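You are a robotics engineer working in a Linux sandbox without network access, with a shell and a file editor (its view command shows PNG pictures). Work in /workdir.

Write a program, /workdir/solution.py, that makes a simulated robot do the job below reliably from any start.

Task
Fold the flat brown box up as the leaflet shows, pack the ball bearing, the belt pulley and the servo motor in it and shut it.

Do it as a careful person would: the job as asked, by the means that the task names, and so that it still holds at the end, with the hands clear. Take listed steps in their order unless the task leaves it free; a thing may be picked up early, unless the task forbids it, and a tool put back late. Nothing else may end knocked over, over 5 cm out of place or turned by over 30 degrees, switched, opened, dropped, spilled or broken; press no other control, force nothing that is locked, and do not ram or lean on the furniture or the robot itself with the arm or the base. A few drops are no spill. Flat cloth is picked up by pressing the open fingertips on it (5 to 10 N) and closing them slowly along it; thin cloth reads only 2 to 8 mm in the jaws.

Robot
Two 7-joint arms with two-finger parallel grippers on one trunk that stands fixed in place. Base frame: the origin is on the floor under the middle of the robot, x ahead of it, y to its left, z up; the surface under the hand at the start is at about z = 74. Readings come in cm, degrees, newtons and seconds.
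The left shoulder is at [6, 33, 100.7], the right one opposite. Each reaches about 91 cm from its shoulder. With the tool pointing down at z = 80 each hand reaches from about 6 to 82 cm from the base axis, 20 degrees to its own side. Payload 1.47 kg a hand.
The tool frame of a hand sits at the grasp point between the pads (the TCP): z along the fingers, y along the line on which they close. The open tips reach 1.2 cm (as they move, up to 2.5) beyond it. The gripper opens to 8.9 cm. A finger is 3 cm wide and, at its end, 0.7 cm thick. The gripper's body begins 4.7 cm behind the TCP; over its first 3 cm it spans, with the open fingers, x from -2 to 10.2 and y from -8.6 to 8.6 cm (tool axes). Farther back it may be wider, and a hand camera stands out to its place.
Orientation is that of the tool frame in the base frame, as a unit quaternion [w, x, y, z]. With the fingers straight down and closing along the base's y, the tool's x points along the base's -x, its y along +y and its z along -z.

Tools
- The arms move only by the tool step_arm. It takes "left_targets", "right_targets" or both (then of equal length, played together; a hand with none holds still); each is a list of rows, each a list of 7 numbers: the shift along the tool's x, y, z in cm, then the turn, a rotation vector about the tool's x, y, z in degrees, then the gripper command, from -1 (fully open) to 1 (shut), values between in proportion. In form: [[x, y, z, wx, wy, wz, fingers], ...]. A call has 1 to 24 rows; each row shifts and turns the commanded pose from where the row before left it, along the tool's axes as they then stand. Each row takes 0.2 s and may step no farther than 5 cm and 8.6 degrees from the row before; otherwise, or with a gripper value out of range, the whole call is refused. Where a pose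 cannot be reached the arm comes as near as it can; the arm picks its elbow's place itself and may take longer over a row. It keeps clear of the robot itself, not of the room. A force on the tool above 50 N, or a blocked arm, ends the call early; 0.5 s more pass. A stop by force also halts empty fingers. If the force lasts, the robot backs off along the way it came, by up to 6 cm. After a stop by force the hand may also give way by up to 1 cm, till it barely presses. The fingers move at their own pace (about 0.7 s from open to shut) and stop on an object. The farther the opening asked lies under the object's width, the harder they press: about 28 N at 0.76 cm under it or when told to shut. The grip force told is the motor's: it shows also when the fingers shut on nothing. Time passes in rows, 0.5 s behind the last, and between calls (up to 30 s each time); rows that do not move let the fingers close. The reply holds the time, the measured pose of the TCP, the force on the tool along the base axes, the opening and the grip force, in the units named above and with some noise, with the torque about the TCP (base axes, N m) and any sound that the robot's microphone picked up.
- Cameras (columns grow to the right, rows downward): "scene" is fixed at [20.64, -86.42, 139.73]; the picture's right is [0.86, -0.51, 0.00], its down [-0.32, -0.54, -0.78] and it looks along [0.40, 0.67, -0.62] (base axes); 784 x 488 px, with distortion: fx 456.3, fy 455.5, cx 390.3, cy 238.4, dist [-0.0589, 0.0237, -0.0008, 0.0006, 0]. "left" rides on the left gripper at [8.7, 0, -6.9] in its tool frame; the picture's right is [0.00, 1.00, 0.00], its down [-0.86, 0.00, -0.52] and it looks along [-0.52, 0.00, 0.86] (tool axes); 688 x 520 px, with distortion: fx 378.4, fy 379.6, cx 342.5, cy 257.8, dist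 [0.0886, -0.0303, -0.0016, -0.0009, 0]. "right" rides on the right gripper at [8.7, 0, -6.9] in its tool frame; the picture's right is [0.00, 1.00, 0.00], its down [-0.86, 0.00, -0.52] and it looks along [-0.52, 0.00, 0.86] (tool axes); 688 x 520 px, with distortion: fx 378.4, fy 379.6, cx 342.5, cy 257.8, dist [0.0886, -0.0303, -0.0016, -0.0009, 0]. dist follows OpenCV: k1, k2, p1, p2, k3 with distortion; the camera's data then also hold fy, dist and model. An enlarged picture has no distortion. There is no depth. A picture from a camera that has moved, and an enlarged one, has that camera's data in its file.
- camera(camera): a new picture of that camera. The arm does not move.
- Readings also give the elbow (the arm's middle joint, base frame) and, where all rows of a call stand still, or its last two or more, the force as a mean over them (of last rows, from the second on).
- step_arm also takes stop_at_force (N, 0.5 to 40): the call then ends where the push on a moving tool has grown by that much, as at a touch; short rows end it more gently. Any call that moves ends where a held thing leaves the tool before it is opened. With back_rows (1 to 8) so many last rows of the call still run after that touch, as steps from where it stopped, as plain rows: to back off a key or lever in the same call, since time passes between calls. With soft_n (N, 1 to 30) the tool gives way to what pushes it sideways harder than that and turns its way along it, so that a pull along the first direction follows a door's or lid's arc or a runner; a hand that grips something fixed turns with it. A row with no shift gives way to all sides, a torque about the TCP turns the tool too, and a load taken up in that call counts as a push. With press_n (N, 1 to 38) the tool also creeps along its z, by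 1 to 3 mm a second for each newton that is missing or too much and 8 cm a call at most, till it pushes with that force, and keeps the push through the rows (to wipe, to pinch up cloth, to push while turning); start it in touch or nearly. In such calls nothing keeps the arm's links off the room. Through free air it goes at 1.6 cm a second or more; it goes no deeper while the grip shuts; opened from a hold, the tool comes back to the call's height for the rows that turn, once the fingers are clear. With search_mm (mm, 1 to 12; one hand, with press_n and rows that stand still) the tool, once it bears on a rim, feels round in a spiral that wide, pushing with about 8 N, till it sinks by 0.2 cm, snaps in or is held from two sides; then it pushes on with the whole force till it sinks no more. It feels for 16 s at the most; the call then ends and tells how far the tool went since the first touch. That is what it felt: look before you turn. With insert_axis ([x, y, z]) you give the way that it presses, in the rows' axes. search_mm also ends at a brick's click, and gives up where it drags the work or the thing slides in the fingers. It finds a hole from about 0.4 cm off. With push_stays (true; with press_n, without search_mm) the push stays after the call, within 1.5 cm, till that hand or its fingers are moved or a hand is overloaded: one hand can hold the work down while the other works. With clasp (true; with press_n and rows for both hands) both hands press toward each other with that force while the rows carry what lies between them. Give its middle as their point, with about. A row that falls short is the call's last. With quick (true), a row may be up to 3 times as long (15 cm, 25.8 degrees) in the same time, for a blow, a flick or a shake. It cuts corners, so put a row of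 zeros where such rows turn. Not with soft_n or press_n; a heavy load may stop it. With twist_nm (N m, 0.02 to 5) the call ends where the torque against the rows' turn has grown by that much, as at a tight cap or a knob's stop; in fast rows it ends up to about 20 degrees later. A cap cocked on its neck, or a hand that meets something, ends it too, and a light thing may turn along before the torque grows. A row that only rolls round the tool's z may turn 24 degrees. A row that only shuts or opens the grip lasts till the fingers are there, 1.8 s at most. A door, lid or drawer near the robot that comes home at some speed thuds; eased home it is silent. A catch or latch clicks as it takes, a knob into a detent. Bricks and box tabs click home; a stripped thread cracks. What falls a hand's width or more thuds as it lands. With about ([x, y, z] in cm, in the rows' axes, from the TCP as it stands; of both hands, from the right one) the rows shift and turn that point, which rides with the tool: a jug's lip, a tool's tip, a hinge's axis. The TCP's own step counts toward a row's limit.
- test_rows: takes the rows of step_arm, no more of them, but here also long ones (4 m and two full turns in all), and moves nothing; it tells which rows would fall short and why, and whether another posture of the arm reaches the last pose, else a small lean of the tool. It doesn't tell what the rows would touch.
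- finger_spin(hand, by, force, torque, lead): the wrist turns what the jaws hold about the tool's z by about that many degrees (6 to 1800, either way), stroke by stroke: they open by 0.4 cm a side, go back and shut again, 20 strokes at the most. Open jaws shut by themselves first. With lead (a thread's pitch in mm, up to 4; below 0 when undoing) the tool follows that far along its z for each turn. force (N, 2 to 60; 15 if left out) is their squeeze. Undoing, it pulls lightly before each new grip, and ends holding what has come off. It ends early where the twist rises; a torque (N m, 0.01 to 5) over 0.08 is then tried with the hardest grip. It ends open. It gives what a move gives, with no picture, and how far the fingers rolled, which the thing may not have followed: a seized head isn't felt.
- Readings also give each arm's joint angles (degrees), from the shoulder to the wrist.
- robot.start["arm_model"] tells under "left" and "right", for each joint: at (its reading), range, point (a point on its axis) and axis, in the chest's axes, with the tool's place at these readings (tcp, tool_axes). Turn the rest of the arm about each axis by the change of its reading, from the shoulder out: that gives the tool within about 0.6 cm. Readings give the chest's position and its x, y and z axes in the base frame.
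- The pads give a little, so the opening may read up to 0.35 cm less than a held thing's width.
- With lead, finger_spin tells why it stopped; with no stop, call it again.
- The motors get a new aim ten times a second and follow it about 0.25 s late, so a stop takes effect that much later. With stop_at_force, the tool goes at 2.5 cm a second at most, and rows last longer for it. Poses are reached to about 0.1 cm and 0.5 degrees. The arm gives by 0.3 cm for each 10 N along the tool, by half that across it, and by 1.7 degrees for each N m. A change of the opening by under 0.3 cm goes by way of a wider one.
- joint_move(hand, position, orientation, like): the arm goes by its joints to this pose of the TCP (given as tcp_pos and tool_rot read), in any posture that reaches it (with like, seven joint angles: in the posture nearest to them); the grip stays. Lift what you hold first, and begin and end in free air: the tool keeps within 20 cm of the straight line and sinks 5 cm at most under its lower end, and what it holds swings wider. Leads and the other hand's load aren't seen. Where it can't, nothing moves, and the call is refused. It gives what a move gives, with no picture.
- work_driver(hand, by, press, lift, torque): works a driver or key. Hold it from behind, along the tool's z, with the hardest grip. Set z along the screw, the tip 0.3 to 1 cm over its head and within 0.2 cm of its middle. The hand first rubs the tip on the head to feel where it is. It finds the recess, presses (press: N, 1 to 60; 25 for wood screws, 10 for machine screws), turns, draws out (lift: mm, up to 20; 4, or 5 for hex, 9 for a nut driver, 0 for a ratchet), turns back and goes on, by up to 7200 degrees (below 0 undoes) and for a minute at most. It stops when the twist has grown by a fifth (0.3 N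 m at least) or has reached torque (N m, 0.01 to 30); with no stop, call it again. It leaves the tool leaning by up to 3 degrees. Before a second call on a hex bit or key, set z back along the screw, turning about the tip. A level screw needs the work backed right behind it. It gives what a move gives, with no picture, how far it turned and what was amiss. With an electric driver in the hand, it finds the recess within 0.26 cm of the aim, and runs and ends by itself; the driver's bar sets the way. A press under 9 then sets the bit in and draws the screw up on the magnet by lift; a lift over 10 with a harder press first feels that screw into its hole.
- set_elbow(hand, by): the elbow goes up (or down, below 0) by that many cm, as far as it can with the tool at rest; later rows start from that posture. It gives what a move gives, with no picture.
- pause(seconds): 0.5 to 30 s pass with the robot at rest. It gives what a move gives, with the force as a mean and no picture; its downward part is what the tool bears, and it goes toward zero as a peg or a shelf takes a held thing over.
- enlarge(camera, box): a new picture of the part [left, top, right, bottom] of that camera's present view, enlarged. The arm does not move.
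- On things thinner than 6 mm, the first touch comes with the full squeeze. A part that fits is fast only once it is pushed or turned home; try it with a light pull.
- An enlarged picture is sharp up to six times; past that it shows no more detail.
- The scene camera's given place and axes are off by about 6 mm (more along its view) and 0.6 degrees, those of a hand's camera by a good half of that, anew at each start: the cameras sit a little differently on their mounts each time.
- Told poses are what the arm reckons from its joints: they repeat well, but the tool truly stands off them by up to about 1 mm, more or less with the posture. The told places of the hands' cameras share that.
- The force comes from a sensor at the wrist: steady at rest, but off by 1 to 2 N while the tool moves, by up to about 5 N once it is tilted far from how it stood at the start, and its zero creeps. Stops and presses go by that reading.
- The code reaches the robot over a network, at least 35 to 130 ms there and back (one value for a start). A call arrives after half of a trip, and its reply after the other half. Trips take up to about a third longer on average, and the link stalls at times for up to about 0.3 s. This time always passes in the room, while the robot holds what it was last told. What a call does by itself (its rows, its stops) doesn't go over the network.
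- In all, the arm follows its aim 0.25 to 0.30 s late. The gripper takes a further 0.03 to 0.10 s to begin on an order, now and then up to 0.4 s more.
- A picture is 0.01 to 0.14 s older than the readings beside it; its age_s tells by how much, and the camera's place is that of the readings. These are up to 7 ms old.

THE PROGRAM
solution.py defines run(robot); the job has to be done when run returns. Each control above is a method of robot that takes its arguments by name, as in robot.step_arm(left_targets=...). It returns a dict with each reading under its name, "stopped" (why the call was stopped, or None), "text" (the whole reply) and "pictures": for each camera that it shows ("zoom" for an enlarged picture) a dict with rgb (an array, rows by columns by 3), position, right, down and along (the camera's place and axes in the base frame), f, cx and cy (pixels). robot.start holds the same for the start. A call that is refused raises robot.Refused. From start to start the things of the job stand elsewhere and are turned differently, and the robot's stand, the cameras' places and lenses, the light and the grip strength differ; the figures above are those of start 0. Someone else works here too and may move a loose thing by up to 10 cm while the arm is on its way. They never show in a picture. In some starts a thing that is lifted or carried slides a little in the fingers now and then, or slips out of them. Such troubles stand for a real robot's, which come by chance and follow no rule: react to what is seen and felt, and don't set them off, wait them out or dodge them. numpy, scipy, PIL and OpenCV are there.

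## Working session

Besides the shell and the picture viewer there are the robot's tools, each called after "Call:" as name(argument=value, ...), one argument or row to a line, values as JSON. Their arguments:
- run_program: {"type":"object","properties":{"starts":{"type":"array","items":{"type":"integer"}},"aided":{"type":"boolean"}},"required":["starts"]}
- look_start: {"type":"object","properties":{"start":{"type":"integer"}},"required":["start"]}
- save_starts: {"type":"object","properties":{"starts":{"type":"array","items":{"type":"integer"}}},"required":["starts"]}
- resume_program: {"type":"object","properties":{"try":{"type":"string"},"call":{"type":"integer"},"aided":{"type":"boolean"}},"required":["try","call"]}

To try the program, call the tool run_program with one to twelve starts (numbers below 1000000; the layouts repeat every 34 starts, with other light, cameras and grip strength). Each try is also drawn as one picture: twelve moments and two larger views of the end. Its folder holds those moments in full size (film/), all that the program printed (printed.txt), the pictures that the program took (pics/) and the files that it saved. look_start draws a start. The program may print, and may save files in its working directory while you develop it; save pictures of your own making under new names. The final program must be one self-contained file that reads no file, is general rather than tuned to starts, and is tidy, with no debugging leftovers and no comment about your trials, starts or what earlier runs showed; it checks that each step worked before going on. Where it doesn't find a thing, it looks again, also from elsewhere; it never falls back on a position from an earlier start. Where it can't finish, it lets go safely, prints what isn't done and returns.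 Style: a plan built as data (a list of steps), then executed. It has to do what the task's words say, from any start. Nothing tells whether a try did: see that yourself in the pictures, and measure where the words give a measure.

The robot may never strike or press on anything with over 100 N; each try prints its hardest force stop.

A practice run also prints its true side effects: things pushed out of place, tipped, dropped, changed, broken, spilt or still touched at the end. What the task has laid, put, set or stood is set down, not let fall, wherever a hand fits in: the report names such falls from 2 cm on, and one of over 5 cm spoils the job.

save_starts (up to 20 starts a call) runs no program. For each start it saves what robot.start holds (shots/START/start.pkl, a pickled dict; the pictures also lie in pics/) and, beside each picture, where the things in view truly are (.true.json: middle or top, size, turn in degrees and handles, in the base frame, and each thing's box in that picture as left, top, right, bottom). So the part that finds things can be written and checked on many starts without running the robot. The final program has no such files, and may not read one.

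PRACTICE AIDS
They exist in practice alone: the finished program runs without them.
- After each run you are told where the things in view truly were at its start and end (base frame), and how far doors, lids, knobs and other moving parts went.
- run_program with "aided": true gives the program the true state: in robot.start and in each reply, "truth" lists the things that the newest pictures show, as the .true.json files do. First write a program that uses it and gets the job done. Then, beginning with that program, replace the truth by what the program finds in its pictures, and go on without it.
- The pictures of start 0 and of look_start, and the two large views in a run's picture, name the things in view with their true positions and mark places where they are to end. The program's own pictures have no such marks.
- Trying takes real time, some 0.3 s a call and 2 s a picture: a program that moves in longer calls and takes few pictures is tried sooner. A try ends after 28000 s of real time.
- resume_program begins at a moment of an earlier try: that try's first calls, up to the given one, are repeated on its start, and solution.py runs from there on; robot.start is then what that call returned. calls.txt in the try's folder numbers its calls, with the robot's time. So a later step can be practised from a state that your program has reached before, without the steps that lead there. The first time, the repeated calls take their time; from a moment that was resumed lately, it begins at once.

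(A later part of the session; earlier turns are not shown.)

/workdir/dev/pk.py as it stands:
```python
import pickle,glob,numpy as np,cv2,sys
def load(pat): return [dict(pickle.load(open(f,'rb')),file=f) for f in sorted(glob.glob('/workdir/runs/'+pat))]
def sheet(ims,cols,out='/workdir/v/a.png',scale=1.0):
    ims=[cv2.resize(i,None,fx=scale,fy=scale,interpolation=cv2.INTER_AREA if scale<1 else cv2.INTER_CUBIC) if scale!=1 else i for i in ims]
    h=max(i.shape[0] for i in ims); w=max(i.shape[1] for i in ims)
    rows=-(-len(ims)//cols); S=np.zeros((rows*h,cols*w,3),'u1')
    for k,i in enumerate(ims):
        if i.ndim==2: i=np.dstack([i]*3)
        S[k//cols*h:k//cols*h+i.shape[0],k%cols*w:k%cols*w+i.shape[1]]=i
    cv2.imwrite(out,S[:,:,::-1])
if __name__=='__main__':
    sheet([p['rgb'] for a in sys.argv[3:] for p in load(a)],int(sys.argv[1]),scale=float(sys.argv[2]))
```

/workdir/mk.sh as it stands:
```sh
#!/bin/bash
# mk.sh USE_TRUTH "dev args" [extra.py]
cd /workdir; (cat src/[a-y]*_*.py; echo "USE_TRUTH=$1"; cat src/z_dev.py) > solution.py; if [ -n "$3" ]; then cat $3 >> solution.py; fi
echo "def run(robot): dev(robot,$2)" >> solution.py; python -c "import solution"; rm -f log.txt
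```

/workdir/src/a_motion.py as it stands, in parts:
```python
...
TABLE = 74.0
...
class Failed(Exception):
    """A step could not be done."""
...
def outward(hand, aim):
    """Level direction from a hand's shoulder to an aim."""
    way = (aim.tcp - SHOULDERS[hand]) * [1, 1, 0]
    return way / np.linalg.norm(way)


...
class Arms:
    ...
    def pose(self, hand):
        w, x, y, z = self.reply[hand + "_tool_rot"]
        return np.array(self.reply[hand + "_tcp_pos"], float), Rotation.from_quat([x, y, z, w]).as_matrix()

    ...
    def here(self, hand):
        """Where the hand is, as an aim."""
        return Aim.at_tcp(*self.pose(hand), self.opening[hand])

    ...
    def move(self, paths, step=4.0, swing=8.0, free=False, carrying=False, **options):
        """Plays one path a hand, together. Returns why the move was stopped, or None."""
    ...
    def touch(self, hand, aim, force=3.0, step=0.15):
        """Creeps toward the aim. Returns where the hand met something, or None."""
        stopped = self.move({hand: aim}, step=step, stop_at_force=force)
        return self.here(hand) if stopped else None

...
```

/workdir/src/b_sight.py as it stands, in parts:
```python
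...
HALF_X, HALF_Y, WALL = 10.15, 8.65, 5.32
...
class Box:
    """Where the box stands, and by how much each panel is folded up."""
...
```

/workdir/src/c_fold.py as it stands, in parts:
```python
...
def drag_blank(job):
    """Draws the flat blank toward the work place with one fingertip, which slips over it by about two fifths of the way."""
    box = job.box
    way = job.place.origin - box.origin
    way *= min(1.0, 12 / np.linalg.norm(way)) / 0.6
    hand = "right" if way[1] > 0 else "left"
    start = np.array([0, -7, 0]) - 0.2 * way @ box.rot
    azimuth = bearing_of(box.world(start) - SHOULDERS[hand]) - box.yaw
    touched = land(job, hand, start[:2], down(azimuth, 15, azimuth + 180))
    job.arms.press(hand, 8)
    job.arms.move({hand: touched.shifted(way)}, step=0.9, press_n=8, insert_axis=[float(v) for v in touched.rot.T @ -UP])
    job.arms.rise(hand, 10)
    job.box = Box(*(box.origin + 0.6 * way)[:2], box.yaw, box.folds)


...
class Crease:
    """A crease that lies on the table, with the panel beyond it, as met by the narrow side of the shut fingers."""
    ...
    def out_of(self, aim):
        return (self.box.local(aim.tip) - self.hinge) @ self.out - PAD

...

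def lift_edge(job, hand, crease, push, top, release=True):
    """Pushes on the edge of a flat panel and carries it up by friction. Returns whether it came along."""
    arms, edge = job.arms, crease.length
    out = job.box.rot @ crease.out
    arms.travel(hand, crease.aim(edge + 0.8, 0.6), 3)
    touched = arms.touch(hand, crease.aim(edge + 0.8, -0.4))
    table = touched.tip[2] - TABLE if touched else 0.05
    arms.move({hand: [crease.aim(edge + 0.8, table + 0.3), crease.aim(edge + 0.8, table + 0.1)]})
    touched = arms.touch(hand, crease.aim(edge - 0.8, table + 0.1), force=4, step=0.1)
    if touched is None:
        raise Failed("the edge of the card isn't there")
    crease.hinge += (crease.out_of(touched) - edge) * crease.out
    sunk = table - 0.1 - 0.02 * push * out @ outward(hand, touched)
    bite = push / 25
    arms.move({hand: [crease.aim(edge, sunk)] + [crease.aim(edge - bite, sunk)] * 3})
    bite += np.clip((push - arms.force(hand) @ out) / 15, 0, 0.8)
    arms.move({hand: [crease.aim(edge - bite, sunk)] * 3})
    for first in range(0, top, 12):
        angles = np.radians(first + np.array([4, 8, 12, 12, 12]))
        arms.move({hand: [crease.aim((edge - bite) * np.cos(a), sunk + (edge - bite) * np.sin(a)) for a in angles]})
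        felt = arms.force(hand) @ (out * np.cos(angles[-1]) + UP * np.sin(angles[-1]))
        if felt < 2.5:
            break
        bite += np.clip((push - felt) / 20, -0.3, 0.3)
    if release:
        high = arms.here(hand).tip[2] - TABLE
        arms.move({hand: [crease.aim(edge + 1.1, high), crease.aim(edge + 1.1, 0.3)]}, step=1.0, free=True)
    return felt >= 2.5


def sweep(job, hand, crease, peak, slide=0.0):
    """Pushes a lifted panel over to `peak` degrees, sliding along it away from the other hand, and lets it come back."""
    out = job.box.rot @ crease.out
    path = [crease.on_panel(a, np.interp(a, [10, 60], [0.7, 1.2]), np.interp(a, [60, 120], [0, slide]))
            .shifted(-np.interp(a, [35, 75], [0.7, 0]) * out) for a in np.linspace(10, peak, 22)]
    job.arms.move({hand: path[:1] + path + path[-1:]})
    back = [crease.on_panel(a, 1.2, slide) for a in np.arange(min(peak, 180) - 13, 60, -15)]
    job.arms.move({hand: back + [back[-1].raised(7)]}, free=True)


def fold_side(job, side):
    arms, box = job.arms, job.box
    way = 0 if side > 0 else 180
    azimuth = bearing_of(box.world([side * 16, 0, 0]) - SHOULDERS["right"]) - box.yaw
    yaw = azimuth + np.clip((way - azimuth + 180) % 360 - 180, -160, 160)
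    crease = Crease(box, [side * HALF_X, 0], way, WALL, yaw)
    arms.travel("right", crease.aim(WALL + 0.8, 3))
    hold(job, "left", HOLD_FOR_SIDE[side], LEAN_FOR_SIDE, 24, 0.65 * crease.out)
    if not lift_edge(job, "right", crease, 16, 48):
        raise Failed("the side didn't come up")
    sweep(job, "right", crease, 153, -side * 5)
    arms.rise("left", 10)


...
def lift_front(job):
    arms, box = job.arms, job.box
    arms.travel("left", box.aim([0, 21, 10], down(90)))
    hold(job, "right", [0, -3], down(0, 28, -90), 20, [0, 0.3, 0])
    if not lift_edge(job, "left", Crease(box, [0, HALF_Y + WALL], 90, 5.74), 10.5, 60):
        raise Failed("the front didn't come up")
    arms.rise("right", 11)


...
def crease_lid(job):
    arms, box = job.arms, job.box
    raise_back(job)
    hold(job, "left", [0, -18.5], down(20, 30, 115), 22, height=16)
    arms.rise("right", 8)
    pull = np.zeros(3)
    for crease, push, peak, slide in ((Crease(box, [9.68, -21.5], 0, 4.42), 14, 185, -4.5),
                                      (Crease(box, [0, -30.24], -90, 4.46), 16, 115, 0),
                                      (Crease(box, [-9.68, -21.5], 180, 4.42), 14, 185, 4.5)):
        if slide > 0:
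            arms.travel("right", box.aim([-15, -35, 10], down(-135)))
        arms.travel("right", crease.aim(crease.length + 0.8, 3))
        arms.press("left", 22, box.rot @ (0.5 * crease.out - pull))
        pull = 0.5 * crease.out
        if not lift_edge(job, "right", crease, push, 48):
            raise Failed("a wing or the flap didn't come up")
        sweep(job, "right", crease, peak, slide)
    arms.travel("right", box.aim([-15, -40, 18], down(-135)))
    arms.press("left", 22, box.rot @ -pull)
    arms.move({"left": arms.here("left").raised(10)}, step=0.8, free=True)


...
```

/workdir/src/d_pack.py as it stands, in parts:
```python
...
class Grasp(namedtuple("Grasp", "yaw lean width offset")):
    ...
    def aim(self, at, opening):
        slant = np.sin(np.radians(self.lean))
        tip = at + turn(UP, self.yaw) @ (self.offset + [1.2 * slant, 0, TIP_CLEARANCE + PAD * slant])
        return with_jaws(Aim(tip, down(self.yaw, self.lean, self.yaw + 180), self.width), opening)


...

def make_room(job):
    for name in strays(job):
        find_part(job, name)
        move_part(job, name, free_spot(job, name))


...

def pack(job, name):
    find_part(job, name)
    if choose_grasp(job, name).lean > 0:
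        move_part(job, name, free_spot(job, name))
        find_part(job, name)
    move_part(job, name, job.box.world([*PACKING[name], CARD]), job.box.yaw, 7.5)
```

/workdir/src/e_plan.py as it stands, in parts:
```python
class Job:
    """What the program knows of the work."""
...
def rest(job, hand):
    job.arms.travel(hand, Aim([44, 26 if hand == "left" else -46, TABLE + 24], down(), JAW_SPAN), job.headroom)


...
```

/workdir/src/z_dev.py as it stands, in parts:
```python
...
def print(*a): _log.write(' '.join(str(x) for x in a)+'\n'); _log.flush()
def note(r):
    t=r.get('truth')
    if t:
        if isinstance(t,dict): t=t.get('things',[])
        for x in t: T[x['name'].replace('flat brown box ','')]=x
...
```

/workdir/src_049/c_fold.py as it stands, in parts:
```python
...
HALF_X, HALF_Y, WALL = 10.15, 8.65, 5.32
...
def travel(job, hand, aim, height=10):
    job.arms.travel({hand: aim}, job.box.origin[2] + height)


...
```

```bash
cd /workdir; ls -l --time-style=full-iso runs/053_start26/{01*,film.png} runs/053_start3/film.png| cut -c30-; ./lg 053_start26 | sed -n '/lift the front/,/slide the tray/p' | cut -c1-150
python - <<'E'
s=open('src/c_fold.py').read()
a=s.index('def lift_edge'); b=s.index('    sunk = table')
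s=s[:a]+'''def feel_edge(job, hand, crease):
    """Finds a flat panel's edge by touch and corrects the crease's place. Returns the height at which to push on it."""
    arms, edge = job.arms, crease.length
    arms.travel(hand, crease.aim(edge + 0.8, 0.6), 3)
    on_table = arms.touch(hand, crease.aim(edge + 0.8, -0.4))
    table = on_table.tip[2] - TABLE if on_table else -0.05
    arms.move({hand: [crease.aim(edge + 0.8, table + 0.3), crease.aim(edge + 0.8, table + 0.1)]})
    touched = arms.touch(hand, crease.aim(edge - 0.8, table + 0.1), force=4, step=0.1)
    if touched is None:
        raise Failed("the edge of the card isn't there")
    crease.hinge += (crease.out_of(touched) - edge) * crease.out
    if not on_table:  # the panel overhangs the table, and the fingers may reach lower
        arms.move({hand: crease.aim(edge + 0.25, 0.2)})
        on_table = arms.touch(hand, crease.aim(edge + 0.25, -0.6))
        table = on_table.tip[2] - TABLE if on_table else -0.5
    return table


def lift_edge(job, hand, crease, push, top, release=True):
    """Pushes on the edge of a flat panel and carries it up by friction. Returns whether it came along."""
    arms, edge = job.arms, crease.length
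    out = job.box.rot @ crease.out
    table = feel_edge(job, hand, crease)
'''+s[b:]
s=s.replace("out @ outward(hand, touched)\n    bite","out @ outward(hand, arms.here(hand))\n    bite")
s=s.replace('''def sweep(''','''def start_fold(job, hand, crease, push, top=48):
    """Gives a flat panel a first bend, so that a finger fits under its edge."""
    if not any(lift_edge(job, hand, crease, push * share, top) for share in (1.0, 1.15, 0.85)):
        raise Failed("the panel didn't come up")


def sweep(''')
s=s.replace('''    if not lift_edge(job, "right", crease, 16, 48):
        raise Failed("the side didn't come up")
''','''    start_fold(job, "right", crease, 16)
''').replace('''    if not lift_edge(job, "left", Crease(box, [0, HALF_Y + WALL], 90, 5.74), 10.5, 60):
        raise Failed("the front didn't come up")
''','''    start_fold(job, "left", Crease(box, [0, HALF_Y + WALL], 90, 5.74), 10.5, 60)
''').replace('''        if not lift_edge(job, "right", crease, push, 48):
            raise Failed("a wing or the flap didn't come up")
''','''        start_fold(job, "right", crease, push)
''')
s=s.replace('''    start = np.array([0, -7, 0])''','''    rest(job, "left" if hand == "right" else "right")
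    start = np.array([0, -7, 0])''')
open('src/c_fold.py','w').write(s)
s=open('src/d_pack.py').read()
s=s.replace('''def make_room(job):
''','''def make_room(job):
    rest(job, "right")
''').replace('''def pack(job, name):
''','''def pack(job, name):
    rest(job, "right")
''')
open('src/d_pack.py','w').write(s)
E
./mk.sh 1 ""
```

```text
217 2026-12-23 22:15:54.717771210 +0000 runs/053_start26/01_sv_right.pkl
130 1970-01-01 00:00:00.000000000 +0000 runs/053_start26/film.png
104 1970-01-01 00:00:00.000000000 +0000 runs/053_start3/film.png
== lift the front 363.0
153 mv L[-0.10 20.89 10.06] box[0.0 0.0 0.1]0/0 
156 touch R[0.07 -2.94 0.51]F[-0.5 1.5 0.6] 
157 press R[0.11 -2.97 0.36]F[3.6 1.1 19.3] 
163 mv L[0.02 21.25 -0.00]F[-1.4 6.4 1.8] 
164 mv L[0.03 21.23 -0.00]F[-1.8 10.1 2.7] 
165 mv L[0.07 21.14 0.90]F[-0.1 9.3 -0.5] FW=3 WT=2 IW=2
166 mv L[0.08 20.95 1.80]F[-1.1 11.7 0.5] R[0.03 -3.06 0.36]F[2.1 -0.9 21.0] box[0.0 -0.1 0.1]-1/0 FW=4 WT=5 IW=5
167 mv L[0.13 20.50 2.86]F[-0.8 13.5 2.3] box[0.0 -0.2 0.1]-1/0 FW=5 WT=11 IW=10
168 mv L[0.13 19.60 3.82]F[-1.5 11.5 3.9] R[0.01 -3.19 0.38]F[2.1 -2.5 19.1] box[-0.1 -0.2 0.1]-1/0 FW=0 WT=26 IW=17
169 mv L[0.15 18.64 4.73]F[-3.4 11.2 8.1] WT=38 IW=18
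170 mv L[0.03 22.31 0.26] WT=14 IW=4
171 mv R[-0.60 -2.90 10.46]F[-0.3 1.6 -0.1] box[-0.2 -0.2 0.1]-1/0 
== roll the front wall over the ears and lock it 407.4
175 mv R[10.95 -2.07 9.97] w4.99 box[0.0 0.0 0.1]0/0 
177 mv R[10.11 -1.99 2.33] w0.29/25N box[-0.1 0.1 0.1]0/0 Sf=90
178 mv L[-4.79 22.02 5.90] R[10.12 -1.99 2.33]F[-1.0 -1.4 2.8] w0.29/25N box[-0.1 0.1 0.2]0/0 Sf=89
179 touch L[-4.97 21.99 0.31] box[-0.1 0.1 0.1]0/0 Sf=90
180 mv L[-6.44 8.49 6.23]F[-4.3 3.2 2.9] w8.53/4N R[10.24 -2.09 2.28]F[2.6 -2.0 1.1] w0.31/25N box[0.0 -0.1 0.1]0/0 Sn=92 Eff=88 Efn=89 Ebn=79 FW=66 W
181 mv L[-6.41 7.69 6.20]F[0.2 1.2 1.7] w8.68/2N box[0.0 0.0 0.1]0/0 Sn=91 FW=72 WT=60 IW=13 STOP row 3 (left hand): the held thing left the tool
182 mv L[-6.64 5.55 3.89]F[2.0 1.5 8.3] w8.79/6N box[-0.1 -0.1 0.1]0/0 Sn=87 Eff=89 Efn=92 FW=84 WT=82 IW=15
183 mv L[-8.27 7.54 3.50]F[-0.6 1.3 5.0] w8.71/3N box[0.0 -0.1 0.2]0/0 Sn=91 Eff=90 Efn=101 FW=89 WT=90 IW=13
184 mv L[-5.58 8.24 3.35]F[-1.3 1.3 3.5] w8.71/2N FW=90 WT=89 IW=12
185 mv L[-5.52 6.62 3.87]F[-0.5 1.8 3.1] w5.04 box[0.0 -0.1 0.1]0/0 Efn=100 WT=91 IW=13
186 mv L[-5.51 6.74 2.76]F[0.1 0.3 4.7] w4.47/2N Efn=94 WT=98 IW=22
187 mv L[-5.49 6.97 1.49]F[0.1 -1.2 2.6] w3.85/2N box[0.0 0.0 0.2]0/0 Efn=92 IW=44
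188 mv L[-5.53 7.32 0.61]F[-0.5 -0.0 5.1] w3.48 box[0.0 0.0 0.1]0/0 Efn=91 IW=57
189 mv L[-5.53 8.30 0.51] w0.91/22N box[0.1 0.0 0.2]0/0 Sn=88 Efn=90 WT=71 IW=109
190 mv L[-5.49 8.25 7.33] box[0.0 -0.1 0.2]0/0 Sn=89 WT=79 IW=100
191 touch L[-5.47 8.22 5.68]F[-0.4 1.6 1.0] box[0.0 -0.1 0.1]0/0 WT=81 IW=98 !heard: click, click
192 mv L[-5.55 8.24 13.66] box[0.0 -0.1 0.2]0/0 
193 mv R[10.36 -2.27 11.49] w2.99 box[0.0 -0.1 0.1]0/0 
== slide the tray to the left 461.3
```

Call:
run_program(
  starts=[3,21,12,20],
  aided=true,
)

```text
start 3: the program ran to its end; ended at 113 s after 49 calls; force stops 0; side effects: spares box is still touched; picture: runs/054_start3/film.png
truly, at the start (base frame, cm): flat brown box middle [48.8, 6.3, 74.1], turned 140.0 degrees; ball bearing middle [71.7, 21.0, 74.9], turned -12.0 degrees; flat brown box inside top [48.7, 6.2, 74.3], turned 140.0 degrees; belt pulley middle [46.1, 30.3, 74.9], turned -75.0 degrees; servo motor middle [38.4, 26.1, 74.9], turned -154.0 degrees; flat brown box lid middle [34.7, -10.7, 74.1], turned to -0.0 degrees (shut 90.0, open 0.0); flat brown box back wall middle [41.6, -2.4, 74.1], turned to -0.0 degrees (shut 90.0, open 0.0); flat brown box left lid wing middle [43.6, -18.5, 74.1], turned to 0.0 degrees (shut 90.0, open 0.0); flat brown box right front ear middle [46.2, 23.2, 74.1], turned to 0.0 degrees (shut 90.0, open 0.0); flat brown box left back ear middle [51.5, -10.5, 74.1], turned to 0.0 degrees (shut 90.0, open 0.0); flat brown box right lid wing middle [25.5, -3.5, 74.1], turned to 0.0 degrees (shut 90.0, open 0.0); flat brown box right back ear middle [31.8, 5.8, 74.1], turned to 0.0 degrees (shut 90.0, open 0.0); flat brown box lid flap middle [28.1, -18.7, 74.1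], turned to 0.0 degrees (shut 90.0, open 0.0); flat brown box right side middle [39.0, 14.5, 74.1], turned to 0.0 degrees (shut 90.0, open 0.0); flat brown box left side middle [58.7, -1.8, 74.1], turned to -0.0 degrees (shut 90.0, open 0.0); flat brown box front wall middle [56.1, 15.1, 74.1], turned to -0.0 degrees (shut 90.0, open 0.0)
truly, at the end (base frame, cm): flat brown box middle [50.5, -7.5, 74.1], turned 144.0 degrees; ball bearing middle [71.7, 21.0, 74.9], turned -12.0 degrees; flat brown box inside top [50.4, -7.6, 74.3], turned 144.0 degrees; belt pulley middle [62.5, 29.1, 74.9], turned -75.0 degrees; servo motor middle [38.4, 26.1, 74.9], turned -154.0 degrees; flat brown box right side middle [40.2, 0.0, 74.8], turned to 13.2 degrees (shut 90.0, open 0.0); flat brown box front wall middle [57.2, 1.7, 74.2], turned to 0.0 degrees (shut 90.0, open 0.0); flat brown box wall top middle [58.9, 4.1, 74.2], turned to 0.0 degrees (shut 90.0, open 0.0); flat brown box left side middle [60.8, -15.0, 74.2], turned to 0.2 degrees (shut 90.0, open 0.0); flat brown box right front ear middle [46.9, 9.1, 74.8], turned to 0.0 degrees (shut 90.0, open 0.0); flat brown box right back ear middle [33.6, -9.0, 74.8], turned to 0.2 degrees (shut 90.0, open 0.0); flat brown box inner wall middle [60.7, 6.5, 74.2], turned to 0.0 degrees (shut 90.0, open 0.0); flat brown box back wall middle [43.8, -16.6, 74.1], turned to 0.1 degrees (shut 90.0, open 0.0); flat brown box left front ear middle [67.5, -5.9, 74.2], turned to 0.0 degrees (shut 90.0, open 0.0); flat brown box left back ear middle [54.2, -24.1, 74.2], turned to 0.3 degrees (shut 90.0, open 0.0); flat brown box right lid wing middle [27.7, -18.7, 74.2], turned to -0.0 degrees (shut 90.0, open 0.0)
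truly, parts that move: flat brown box lid turns from 90 (shut) to 0 (open) degrees: -0 at the start, -0 to -0 on the way, -0 at the end; flat brown box back wall turns from 90 (shut) to 0 (open) degrees: -0 at the start, -0 to 0.1 on the way, 0.1 at the end; flat brown box left lid wing turns from 90 (shut) to 0 (open) degrees: 0 at the start, 0 to 0.1 on the way, 0.1 at the end; flat brown box right front ear turns from 90 (shut) to 0 (open) degrees: 0 at the start, 0 to 0 on the way, 0 at the end; flat brown box left back ear turns from 90 (shut) to 0 (open) degrees: 0 at the start, 0 to 0.3 on the way, 0.3 at the end; flat brown box right lid wing turns from 90 (shut) to 0 (open) degrees: 0 at the start, 0 to 0 on the way, -0 at the end; flat brown box right back ear turns from 90 (shut) to 0 (open) degrees: 0 at the start, 0 to 0.2 on the way, 0.2 at the end; flat brown box lid flap turns from 90 (shut) to 0 (open) degrees: 0 at the start, 0 to 0 on the way, 0 at the end

start 21: the program ran to its end; ended at 83 s after 43 calls; force stops 0; side effects: none; picture: runs/054_start21/film.png
truly, at the start (base frame, cm): flat brown box middle [65.5, -15.4, 74.1], turned 162.0 degrees; ball bearing middle [62.2, 8.6, 74.9], turned 17.0 degrees; flat brown box inside top [65.5, -15.5, 74.3], turned 162.0 degrees; belt pulley middle [69.8, 11.7, 74.9], turned 42.0 degrees; servo motor middle [53.3, 11.2, 74.9], turned 61.0 degrees; flat brown box right back ear middle [49.9, -22.2, 74.1], turned to 0.0 degrees (shut 90.0, open 0.0); flat brown box right side middle [53.3, -11.5, 74.1], turned to 0.0 degrees (shut 90.0, open 0.0); flat brown box right lid wing middle [47.5, -33.2, 74.1], turned to 0.0 degrees (shut 90.0, open 0.0); flat brown box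 right front ear middle [56.7, -0.8, 74.1], turned to -0.0 degrees (shut 90.0, open 0.0); flat brown box back wall middle [62.1, -26.2, 74.1], turned to -0.0 degrees (shut 90.0, open 0.0); flat brown box lid middle [58.8, -36.5, 74.1], turned to 0.0 degrees (shut 90.0, open 0.0); flat brown box inner wall middle [70.8, 1.1, 74.1], turned to -0.0 degrees (shut 90.0, open 0.0); flat brown box wall top middle [69.9, -1.7, 74.1], turned to -0.0 degrees (shut 90.0, open 0.0); flat brown box front wall middle [69.0, -4.6, 74.1], turned to -0.0 degrees (shut 90.0, open 0.0); flat brown box lid flap middle [55.6, -46.3, 74.1], turned to 0.0 degrees (shut 90.0, open 0.0)
truly, at the end (base frame, cm): flat brown box middle [65.5, -15.6, 74.1], turned 162.0 degrees; ball bearing middle [61.5, 16.5, 74.9], turned 17.0 degrees; flat brown box inside top [65.4, -15.7, 74.3], turned 162.0 degrees; belt pulley middle [70.0, 19.5, 74.9], turned 42.0 degrees; servo motor middle [53.0, 19.5, 74.9], turned 61.0 degrees; flat brown box back wall middle [62.1, -26.4, 74.1], turned to -0.0 degrees (shut 90.0, open 0.0); flat brown box right side middle [53.3, -11.7, 74.2], turned to 0.0 degrees (shut 90.0, open 0.0); flat brown box left side middle [77.7, -19.5, 74.1], turned to -0.0 degrees (shut 90.0, open 0.0); flat brown box front wall middle [68.9, -4.8, 74.2], turned to 0.0 degrees (shut 90.0, open 0.0); flat brown box right back ear middle [49.9, -22.4, 74.2], turned to -0.0 degrees (shut 90.0, open 0.0); flat brown box left back ear middle [74.3, -30.2, 74.2], turned to 0.1 degrees (shut 90.0, open 0.0); flat brown box wall top middle [69.8, -1.9, 74.2], turned to -0.0 degrees (shut 90.0, open 0.0); flat brown box right front ear middle [56.7, -1.0, 74.2], turned to 0.0 degrees (shut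 90.0, open 0.0); flat brown box left front ear middle [81.1, -8.7, 74.1], turned to -0.0 degrees (shut 90.0, open 0.0); flat brown box lid middle [58.8, -36.7, 74.1], turned to 0.0 degrees (shut 90.0, open 0.0); flat brown box inner wall middle [70.7, 0.9, 74.2], turned to 0.0 degrees (shut 90.0, open 0.0)
truly, parts that move: flat brown box right back ear turns from 90 (shut) to 0 (open) degrees: 0 at the start, 0 to 0 on the way, -0 at the end; flat brown box right side turns from 90 (shut) to 0 (open) degrees: 0 at the start, 0 to 0 on the way, 0 at the end; flat brown box right lid wing turns from 90 (shut) to 0 (open) degrees: 0 at the start, 0 to 0 on the way, 0 at the end; flat brown box right front ear turns from 90 (shut) to 0 (open) degrees: -0 at the start, -0 to -0 on the way, 0 at the end; flat brown box back wall turns from 90 (shut) to 0 (open) degrees: -0 at the start, -0 to -0 on the way, -0 at the end; flat brown box lid turns from 90 (shut) to 0 (open) degrees: 0 at the start, 0 to 0 on the way, 0 at the end; flat brown box inner wall turns from 90 (shut) to 0 (open) degrees: -0 at the start, -0 to -0 on the way, 0 at the end; flat brown box wall top turns from 90 (shut) to 0 (open) degrees: -0 at the start, -0 to -0 on the way, -0 at the end

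start 12: the program ran to its end; ended at 132 s after 63 calls; force stops 1, the hardest at 50 N; side effects: none; picture: runs/054_start12/film.png
truly, at the start (base frame, cm): flat brown box middle [61.0, -13.4, 74.1], turned -150.0 degrees; ball bearing middle [52.6, 11.0, 74.9], turned 67.0 degrees; flat brown box inside top [61.1, -13.5, 74.3], turned -150.0 degrees; belt pulley middle [58.7, 18.4, 74.9], turned -75.0 degrees; servo motor middle [75.7, 24.2, 74.9], turned 61.0 degrees; flat brown box right front ear middle [44.2, -10.2, 74.1], turned to -0.0 degrees (shut 90.0, open 0.0); flat brown box right side middle [49.9, -19.9, 74.1], turned to 0.0 degrees (shut 90.0, open 0.0); blue plug middle [67.6, 52.6, 74.7], turned -93.0 degrees; flat brown box right back ear middle [55.6, -29.6, 74.1], turned to 0.0 degrees (shut 90.0, open 0.0); flat brown box front wall middle [55.2, -3.6, 74.1], turned to -0.0 degrees (shut 90.0, open 0.0); flat brown box wall top middle [53.7, -1.1, 74.1], turned to -0.0 degrees (shut 90.0, open 0.0); flat brown box inner wall middle [52.2, 1.5, 74.1], turned to -0.0 degrees (shut 90.0, open 0.0); flat brown box back wall middle [66.7, -23.2, 74.1], turned to -0.0 degrees (shut 90.0, open 0.0); flat brown box left front ear middle [66.3, 2.8, 74.1], turned to -0.0 degrees (shut 90.0, open 0.0); flat brown box right lid wing middle [62.2, -38.7, 74.1], turned to 0.0 degrees (shut 90.0, open 0.0)
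truly, at the end (base frame, cm): flat brown box middle [61.7, -13.1, 74.1], turned -150.0 degrees; ball bearing middle [48.0, 17.0, 74.9], turned 67.0 degrees; flat brown box inside top [61.8, -13.3, 74.3], turned -150.0 degrees; belt pulley middle [58.7, 18.4, 74.9], turned -75.0 degrees; servo motor middle [67.7, 24.0, 74.9], turned 61.0 degrees; flat brown box back wall middle [67.5, -22.9, 74.1], turned to 0.0 degrees (shut 90.0, open 0.0); flat brown box right side middle [50.7, -19.6, 74.2], turned to 0.8 degrees (shut 90.0, open 0.0); flat brown box right back ear middle [56.4, -29.3, 74.2], turned to 0.1 degrees (shut 90.0, open 0.0); flat brown box left side middle [72.8, -6.6, 74.2], turned to 0.0 degrees (shut 90.0, open 0.0); flat brown box left back ear middle [78.5, -16.3, 74.2], turned to 0.0 degrees (shut 90.0, open 0.0); flat brown box lid middle [72.9, -32.2, 74.2], turned to -0.0 degrees (shut 90.0, open 0.0); flat brown box front wall middle [56.0, -3.3, 74.2], turned to 0.1 degrees (shut 90.0, open 0.0); flat brown box right lid wing middle [63.0, -38.4, 74.2], turned to 0.0 degrees (shut 90.0, open 0.0); flat brown box right front ear middle [45.0, -9.9, 74.2], turned to 0.2 degrees (shut 90.0, open 0.0); flat brown box wall top middle [54.5, -0.8, 74.2], turned to -0.0 degrees (shut 90.0, open 0.0); flat brown box left lid wing middle [83.3, -26.5, 74.2], turned to 0.0 degrees (shut 90.0, open 0.0)
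truly, parts that move: flat brown box right front ear turns from 90 (shut) to 0 (open) degrees: -0 at the start, -0 to 0.2 on the way, 0.2 at the end; flat brown box right side turns from 90 (shut) to 0 (open) degrees: 0 at the start, 0 to 1.1 on the way, 0.8 at the end; flat brown box right back ear turns from 90 (shut) to 0 (open) degrees: 0 at the start, 0 to 0.1 on the way, 0.1 at the end; flat brown box front wall turns from 90 (shut) to 0 (open) degrees: -0 at the start, -0 to 0.2 on the way, 0.1 at the end; flat brown box wall top turns from 90 (shut) to 0 (open) degrees: -0 at the start, -0 to -0 on the way, -0 at the end; flat brown box inner wall turns from 90 (shut) to 0 (open) degrees: -0 at the start, -0 to -0 on the way, -0 at the end; flat brown box back wall turns from 90 (shut) to 0 (open) degrees: -0 at the start, -0 to -0 on the way, 0 at the end; flat brown box left front ear turns from 90 (shut) to 0 (open) degrees: -0 at the start, -0 to -0 on the way, 0 at the end

start 20: the program ran to its end; ended at 77 s after 36 calls; force stops 1, the hardest at 50 N; side effects: none; picture: runs/054_start20/film.png
truly, at the start (base frame, cm): flat brown box middle [52.1, -4.9, 74.1], turned -169.0 degrees; ball bearing middle [45.6, 31.4, 74.9], turned -138.0 degrees; flat brown box inside top [52.1, -5.0, 74.3], turned -169.0 degrees; belt pulley middle [61.4, 25.9, 74.9], turned -3.0 degrees; servo motor middle [42.8, 21.8, 74.9], turned -125.0 degrees; flat brown box right side middle [39.5, -7.3, 74.1], turned to 0.0 degrees (shut 90.0, open 0.0); flat brown box right back ear middle [41.6, -18.3, 74.1], turned to 0.0 degrees (shut 90.0, open 0.0); flat brown box back wall middle [54.2, -16.0, 74.1], turned to -0.0 degrees (shut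 90.0, open 0.0); flat brown box right front ear middle [37.4, 3.7, 74.1], turned to -0.0 degrees (shut 90.0, open 0.0); flat brown box front wall middle [49.9, 6.3, 74.1], turned to -0.0 degrees (shut 90.0, open 0.0); flat brown box right lid wing middle [44.8, -29.2, 74.1], turned to 0.0 degrees (shut 90.0, open 0.0); flat brown box lid middle [56.3, -26.6, 74.1], turned to 0.0 degrees (shut 90.0, open 0.0); flat brown box wall top middle [49.3, 9.2, 74.1], turned to -0.0 degrees (shut 90.0, open 0.0); flat brown box left side middle [64.7, -2.4, 74.1], turned to 0.0 degrees (shut 90.0, open 0.0); flat brown box left back ear middle [66.8, -13.5, 74.1], turned to 0.0 degrees (shut 90.0, open 0.0); flat brown box inner wall middle [48.8, 12.1, 74.1], turned to -0.0 degrees (shut 90.0, open 0.0)
truly, at the end (base frame, cm): flat brown box middle [52.9, -4.7, 74.1], turned -169.0 degrees; ball bearing middle [45.6, 31.4, 74.9], turned -138.0 degrees; flat brown box inside top [52.9, -4.9, 74.3], turned -169.0 degrees; belt pulley middle [61.4, 25.9, 74.9], turned -3.0 degrees; servo motor middle [42.8, 21.8, 74.9], turned -125.0 degrees; flat brown box back wall middle [55.1, -15.8, 74.1], turned to 0.0 degrees (shut 90.0, open 0.0); flat brown box right side middle [40.3, -7.2, 74.1], turned to 0.0 degrees (shut 90.0, open 0.0); flat brown box right back ear middle [42.6, -18.2, 74.2], turned to 0.1 degrees (shut 90.0, open 0.0); flat brown box inner wall middle [49.5, 12.2, 74.2], turned to -0.0 degrees (shut 90.0, open 0.0); flat brown box wall top middle [50.1, 9.3, 74.2], turned to -0.0 degrees (shut 90.0, open 0.0); flat brown box left side middle [65.5, -2.2, 74.2], turned to 0.2 degrees (shut 90.0, open 0.0); flat brown box left back ear middle [67.7, -13.2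, 74.2], turned to 0.1 degrees (shut 90.0, open 0.0); flat brown box front wall middle [50.7, 6.4, 74.2], turned to 0.2 degrees (shut 90.0, open 0.0); flat brown box lid middle [57.2, -26.4, 74.1], turned to -0.0 degrees (shut 90.0, open 0.0); flat brown box right front ear middle [38.1, 3.8, 74.2], turned to 0.1 degrees (shut 90.0, open 0.0); flat brown box right lid wing middle [45.8, -29.0, 74.2], turned to 0.0 degrees (shut 90.0, open 0.0)
truly, parts that move: flat brown box right side turns from 90 (shut) to 0 (open) degrees: 0 at the start, 0 to 13.6 on the way, 0 at the end; flat brown box right back ear turns from 90 (shut) to 0 (open) degrees: 0 at the start, 0 to 0.1 on the way, 0.1 at the end; flat brown box back wall turns from 90 (shut) to 0 (open) degrees: -0 at the start, -0 to -0 on the way, 0 at the end; flat brown box right front ear turns from 90 (shut) to 0 (open) degrees: -0 at the start, -0 to 0.1 on the way, 0.1 at the end; flat brown box front wall turns from 90 (shut) to 0 (open) degrees: -0 at the start, -0 to 0.2 on the way, 0.2 at the end; flat brown box right lid wing turns from 90 (shut) to 0 (open) degrees: 0 at the start, 0 to 0 on the way, 0 at the end; flat brown box lid turns from 90 (shut) to 0 (open) degrees: 0 at the start, 0 to 0 on the way, -0 at the end; flat brown box wall top turns from 90 (shut) to 0 (open) degrees: -0 at the start, -0 to -0 on the way, -0 at the end
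```

```bash
cd /workdir; for s in 3 21 12 20; do echo "--- $s"; grep -v '^ *[0-9]* ' runs/054_start$s/log.txt | grep -v '^==' | cut -c1-250; grep -h 'reach\|STOP' runs/054_start$s/log.txt | cut -c1-250; done
```

```text
--- 3
edge 32.5 [48.8  6.3 74. ] -40.0
fold up the near side: a hand can't reach where it should
FAILED 2 fold up the near side a hand can't reach where it should
END Sn=13 {'ball bearing': '[-0.3 35.6 0.9]', 'belt pulley': '[-12.5 36.5 0.9]', 'servo motor': '[-29.9 19.6 0.9]'}
== draw the blank within reach 40.0
 48 mv R[-17.52 -0.01 3.14] Sn=13 !right hand out of reach, approached as far as the arm can: row 4 (row 4: the arm would meet the other arm; short by 0.7 cm and 0.0 degrees)
fold up the near side: a hand can't reach where it should
 49 mv R[-17.54 -0.02 3.15]  !right hand out of reach, approached as far as the arm can: row 4 (row 4: the arm would meet the other arm; short by 1.0 cm and 0.0 degrees)
FAILED 2 fold up the near side a hand can't reach where it should
--- 21
edge 48.0 [ 65.5 -15.4  74. ] -18.0
draw the blank within reach: a hand can't reach where it should
FAILED 1 draw the blank within reach a hand can't reach where it should
END  {'ball bearing': '[-13.7 29.3 0.9]', 'belt pulley': '[-6.6 34.8 0.9]', 'servo motor': '[-22.7 29.5 0.9]'}
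== draw the blank within reach 72.0
 40 mv L[0.26 -2.56 11.23]  !left hand out of reach, approached as far as the arm can: row 14 (row 14: the arm is stretched; short by 0.5 cm and 0.0 degrees)
 41 touch L[0.44 -2.80 10.37]  !left hand out of reach, approached as far as the arm can: row 1 (row 1: the arm is stretched; short by 0.9 cm and 0.0 degrees)
draw the blank within reach: a hand can't reach where it should
 43 mv L[0.34 -2.72 11.61]  !left hand out of reach, approached as far as the arm can: row 5 (row 5: the arm is stretched; short by 0.8 cm and 0.0 degrees)
FAILED 1 draw the blank within reach a hand can't reach where it should
--- 12
edge 43.0 [ 61.  -13.4  74. ] 30.0
fold up the near side: the edge of the card isn't there
FAILED 2 fold up the near side it didn't work out
END Sn=1 {'ball bearing': '[3.2 32.9 0.9]', 'belt pulley': '[13.2 28.8 0.9]', 'servo motor': '[23.7 29.1 0.9]'}
 51 mv R[-16.74 -0.05 0.17]F[-18.7 -0.5 5.6] box[0.3 -0.1 0.1]1/0 Sn=1 STOP stopped in row 3 (left hand): the force on the tool passed its limit at 50 N (the readings are from after the 
--- 20
edge 33.5 [52.1 -4.9 74. ] 11.0
fold up the near side: the edge of the card isn't there
FAILED 2 fold up the near side it didn't work out
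END  {'ball bearing': '[-0.3 36.8 0.9]', 'belt pulley': '[14.2 28.4 0.9]', 'servo motor': '[-4.9 27.9 0.9]'}
 24 mv R[-16.36 -0.09 1.61] box[0.4 0.1 0.1]1/0 Sn=0 STOP stopped in row 3 (left hand): the force on the tool passed its limit at 50 N (the readings are from after the 
```

```bash
cd /workdir; for s in 12 20; do sed -n '/fold up the near/,$p' runs/054_start$s/log.txt | cut -c1-170 | head -22; done; sed -n '/fold up the near/,$p' runs/054_start3/log.txt | cut -c1-130 | tail -14;  python - <<'E'
import sys; sys.path.insert(0,'dev')
from pk import *
ims=[]
for s,k in ((3,11),(12,8),(20,8)):
    f=sorted(glob.glob(f'runs/054_start{s}/film/*'))[k]; print(f); ims.append(cv2.imread(f)[:,:,::-1])
sheet(ims,2)
E
```

```text
== fold up the near side 54.9
 30 mv R[-17.68 0.07 9.96] 
 31 touch R[-17.77 0.09 2.98] 
 32 mv L[0.89 2.50 10.12] 
 33 touch L[1.00 2.55 1.29] 
 34 touch L[1.05 2.46 0.41] 
 35 press L[1.04 2.45 0.29]F[6.4 -1.3 22.7] 
 36 mv R[-17.75 -0.01 2.98] 
 37 touch R[-17.84 -0.01 0.64] 
 38 touch R[-17.78 -0.01 0.04] 
 39 mv R[-17.72 0.07 0.12] 
 40 touch R[-17.00 0.04 0.15] 
 41 mv R[-16.93 0.04 0.18]F[-10.5 0.6 5.3] 
 42 mv R[-16.94 0.05 0.19]F[-17.4 0.5 9.5] 
 43 mv R[-15.87 0.02 1.08] Sn=1
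 44 mv R[-18.11 -0.00 0.27] 
 45 mv L[1.03 2.46 0.29]F[5.7 0.4 24.9] R[-17.81 -0.01 2.99] 
 46 touch R[-17.80 -0.02 0.57] 
 47 touch R[-17.78 0.03 -0.01] 
 48 mv R[-17.83 0.01 0.08] 
 49 touch R[-17.02 -0.06 0.07] Sn=0
 50 mv R[-16.97 0.02 0.05]F[-11.3 -1.3 1.5] 
== fold up the near side 10.7
  8 mv R[-16.54 -1.87 12.24] 
  9 mv R[-18.01 0.04 9.98] 
 10 touch R[-17.66 -0.01 3.08] 
 11 mv L[1.01 2.39 10.07] 
 12 touch L[1.01 2.48 1.27] 
 13 touch L[0.92 2.46 0.43] 
 14 press L[0.90 2.48 0.32]F[7.0 -3.7 22.6] 
 15 mv R[-17.77 -0.03 3.02] 
 16 touch R[-17.80 0.00 0.63] 
 17 touch R[-17.79 0.07 0.03] 
 18 mv R[-17.74 -0.03 0.15] 
 19 touch R[-16.91 -0.06 0.18] box[-0.1 0.0 0.1]0/0 
 20 mv R[-16.91 -0.03 0.14]F[-11.5 -0.9 6.1] 
 21 mv R[-16.90 -0.03 0.12]F[-16.2 -1.2 9.1] box[0.0 0.0 0.1]0/0 
 22 mv R[-16.87 -0.05 0.64]F[-14.1 1.6 -0.5] Sn=6
 23 mv R[-16.59 -0.07 1.40]F[-15.9 -0.1 -0.4] box[0.1 0.1 0.1]0/0 Sn=14
 24 mv R[-16.36 -0.09 1.61] box[0.4 0.1 0.1]1/0 Sn=0 STOP stopped in row 3 (left hand): the force on the tool passed its limit at 50 N (the readings are from after the 
 25 mv L[1.08 2.56 0.48]F[0.7 0.5 3.2] R[-18.13 -0.03 0.26] 
 26 mv R[-17.69 -0.01 3.00] 
 27 touch R[-17.72 0.02 0.59] 
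 28 touch R[-17.75 0.05 0.05] 
 39 touch R[-17.79 0.05 0.04] 
 40 mv R[-17.79 -0.01 0.12] 
 41 touch R[-17.16 -0.03 0.12] 
 42 mv R[-17.15 0.03 0.03]F[-8.8 -0.8 3.0] 
 43 mv R[-17.14 0.02 0.04]F[-14.4 -0.3 3.1] 
 44 mv R[-17.06 0.03 0.77]F[-14.8 1.2 -0.6] Sn=8
 45 mv R[-16.86 -0.04 1.49]F[-16.5 0.1 -0.5] box[-0.1 0.0 0.1]1/0 Sn=16
 46 mv L[0.78 2.47 0.38]F[9.6 -1.5 22.6] R[-16.48 -0.05 2.42]F[-18.6 -1.5 4.1] box[-0.1 0.1 0.1]1/0 Sn=27
 47 mv R[-15.97 0.04 3.24]F[-18.4 -3.2 8.3] Sn=36
 48 mv R[-17.52 -0.01 3.14] Sn=13 !right hand out of reach, approached as far as the arm can: row 4 (row 4: the arm would meet the
fold up the near side: a hand can't reach where it should
 49 mv R[-17.54 -0.02 3.15]  !right hand out of reach, approached as far as the arm can: row 4 (row 4: the arm would meet the othe
FAILED 2 fold up the near side a hand can't reach where it should
END Sn=13 {'ball bearing': '[-0.3 35.6 0.9]', 'belt pulley': '[-12.5 36.5 0.9]', 'servo motor': '[-29.9 19.6 0.9]'}
runs/054_start3/film/11_113s.png
runs/054_start12/film/08_96s.png
runs/054_start20/film/08_58s.png
```

View /workdir/v/a.png

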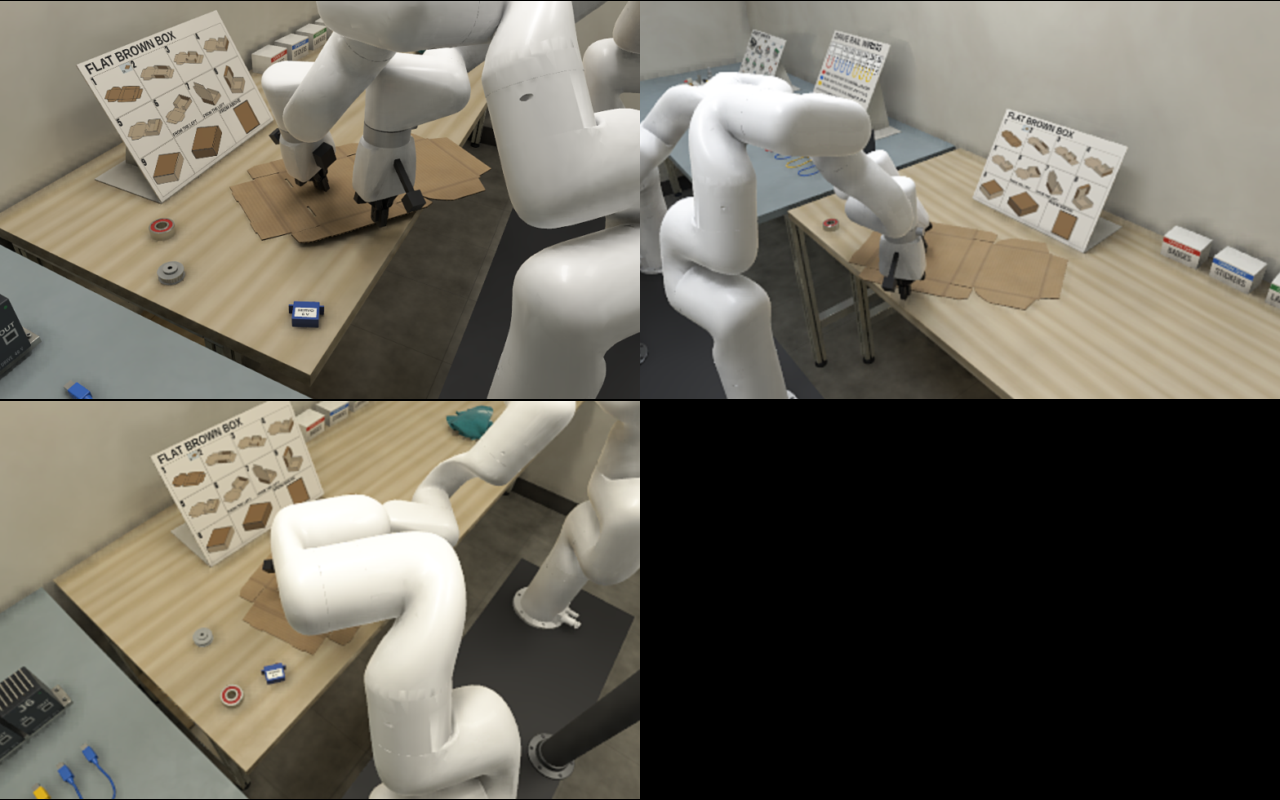

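```bash
cd /workdir; cat > dev/x.py <<'E'
def dev(robot,*a):
    global JOB
    note(robot.start); job=JOB=Job(robot); job.box=box=Box(52.1,-4.9,11.0); arms=job.arms
    print(robot.start['text'])
    crease=Crease(box,[-HALF_X,0],180,WALL)
    for i in range(6):
        a=np.radians(20+3*i)
        arms.told['right']=arms.pose('right') if i==0 else arms.told['right']
        arms.move({'right':[crease.aim(4.5*np.cos(a),4.5*np.sin(a)-0.1)]*3})
        r=arms.reply; print(r['left_joint angles'],r['right_joint angles'],r['left_elbow'],r['right_elbow'],r['left_wrist_force'],r['left_wrist_torque'],r['stopped'])
E
./mk.sh 1 "" dev/x.py; grep -n ' 24 \| 51 ' runs/054_start20/log.txt | cut -c100-400
```

```text
e on the tool passed its limit at 50 N (the readings are from after the 
```

Call:
resume_program(
  try="054_start20",
  call=23,
  aided=true,
)

```text
start 20: the program ran to its end; ended at 53 s after 6 calls; force stops 0; side effects: spares box is still touched; picture: runs/055_start20/film.png
truly, at the start (base frame, cm): flat brown box middle [52.1, -4.9, 74.1], turned -169.0 degrees; ball bearing middle [45.6, 31.4, 74.9], turned -138.0 degrees; flat brown box inside top [52.1, -5.0, 74.3], turned -169.0 degrees; belt pulley middle [61.4, 25.9, 74.9], turned -3.0 degrees; servo motor middle [42.8, 21.8, 74.9], turned -125.0 degrees; flat brown box right side middle [39.5, -7.3, 74.1], turned to 0.0 degrees (shut 90.0, open 0.0); flat brown box right back ear middle [41.6, -18.3, 74.1], turned to 0.0 degrees (shut 90.0, open 0.0); flat brown box back wall middle [54.2, -16.0, 74.1], turned to -0.0 degrees (shut 90.0, open 0.0); flat brown box right front ear middle [37.4, 3.7, 74.1], turned to -0.0 degrees (shut 90.0, open 0.0); flat brown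 box front wall middle [49.9, 6.3, 74.1], turned to -0.0 degrees (shut 90.0, open 0.0); flat brown box right lid wing middle [44.8, -29.2, 74.1], turned to 0.0 degrees (shut 90.0, open 0.0); flat brown box lid middle [56.3, -26.6, 74.1], turned to 0.0 degrees (shut 90.0, open 0.0); flat brown box wall top middle [49.3, 9.2, 74.1], turned to -0.0 degrees (shut 90.0, open 0.0); flat brown box left side middle [64.7, -2.4, 74.1], turned to 0.0 degrees (shut 90.0, open 0.0); flat brown box left back ear middle [66.8, -13.5, 74.1], turned to 0.0 degrees (shut 90.0, open 0.0); flat brown box inner wall middle [48.8, 12.1, 74.1], turned to -0.0 degrees (shut 90.0, open 0.0)
truly, at the end (base frame, cm): flat brown box middle [52.6, -4.6, 74.1], turned -168.0 degrees; ball bearing middle [45.6, 31.4, 74.9], turned -138.0 degrees; flat brown box inside top [52.7, -4.8, 74.3], turned -168.0 degrees; belt pulley middle [61.4, 25.9, 74.9], turned -3.0 degrees; servo motor middle [42.8, 21.8, 74.9], turned -125.0 degrees; flat brown box right side middle [40.1, -7.2, 74.1], turned to 0.0 degrees (shut 90.0, open 0.0); flat brown box front wall middle [50.3, 6.5, 74.2], turned to 0.3 degrees (shut 90.0, open 0.0); flat brown box wall top middle [49.7, 9.4, 74.2], turned to -0.0 degrees (shut 90.0, open 0.0); flat brown box right front ear middle [37.8, 3.8, 74.2], turned to 0.1 degrees (shut 90.0, open 0.0); flat brown box right back ear middle [42.4, -18.2, 74.2], turned to 0.1 degrees (shut 90.0, open 0.0); flat brown box left side middle [65.2, -2.0, 74.2], turned to 0.3 degrees (shut 90.0, open 0.0); flat brown box inner wall middle [49.1, 12.3, 74.2], turned to -0.0 degrees (shut 90.0, open 0.0); flat brown box back wall middle [55.0, -15.7, 74.2], turned to 0.1 degrees (shut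 90.0, open 0.0); flat brown box left front ear middle [62.9, 9.1, 74.2], turned to 0.3 degrees (shut 90.0, open 0.0); flat brown box right lid wing middle [45.7, -29.0, 74.2], turned to 0.0 degrees (shut 90.0, open 0.0); flat brown box lid middle [57.2, -26.2, 74.2], turned to -0.1 degrees (shut 90.0, open 0.0)
truly, parts that move: flat brown box right side turns from 90 (shut) to 0 (open) degrees: 0 at the start, 0 to 13.6 on the way, 0 at the end; flat brown box right back ear turns from 90 (shut) to 0 (open) degrees: 0 at the start, 0 to 0.1 on the way, 0.1 at the end; flat brown box back wall turns from 90 (shut) to 0 (open) degrees: -0 at the start, -0 to 0.1 on the way, 0.1 at the end; flat brown box right front ear turns from 90 (shut) to 0 (open) degrees: -0 at the start, -0 to 0.1 on the way, 0.1 at the end; flat brown box front wall turns from 90 (shut) to 0 (open) degrees: -0 at the start, -0 to 0.3 on the way, 0.3 at the end; flat brown box right lid wing turns from 90 (shut) to 0 (open) degrees: 0 at the start, 0 to 0 on the way, 0 at the end; flat brown box lid turns from 90 (shut) to 0 (open) degrees: 0 at the start, -0.1 to 0 on the way, -0.1 at the end; flat brown box wall top turns from 90 (shut) to 0 (open) degrees: -0 at the start, -0 to -0 on the way, -0 at the end
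```

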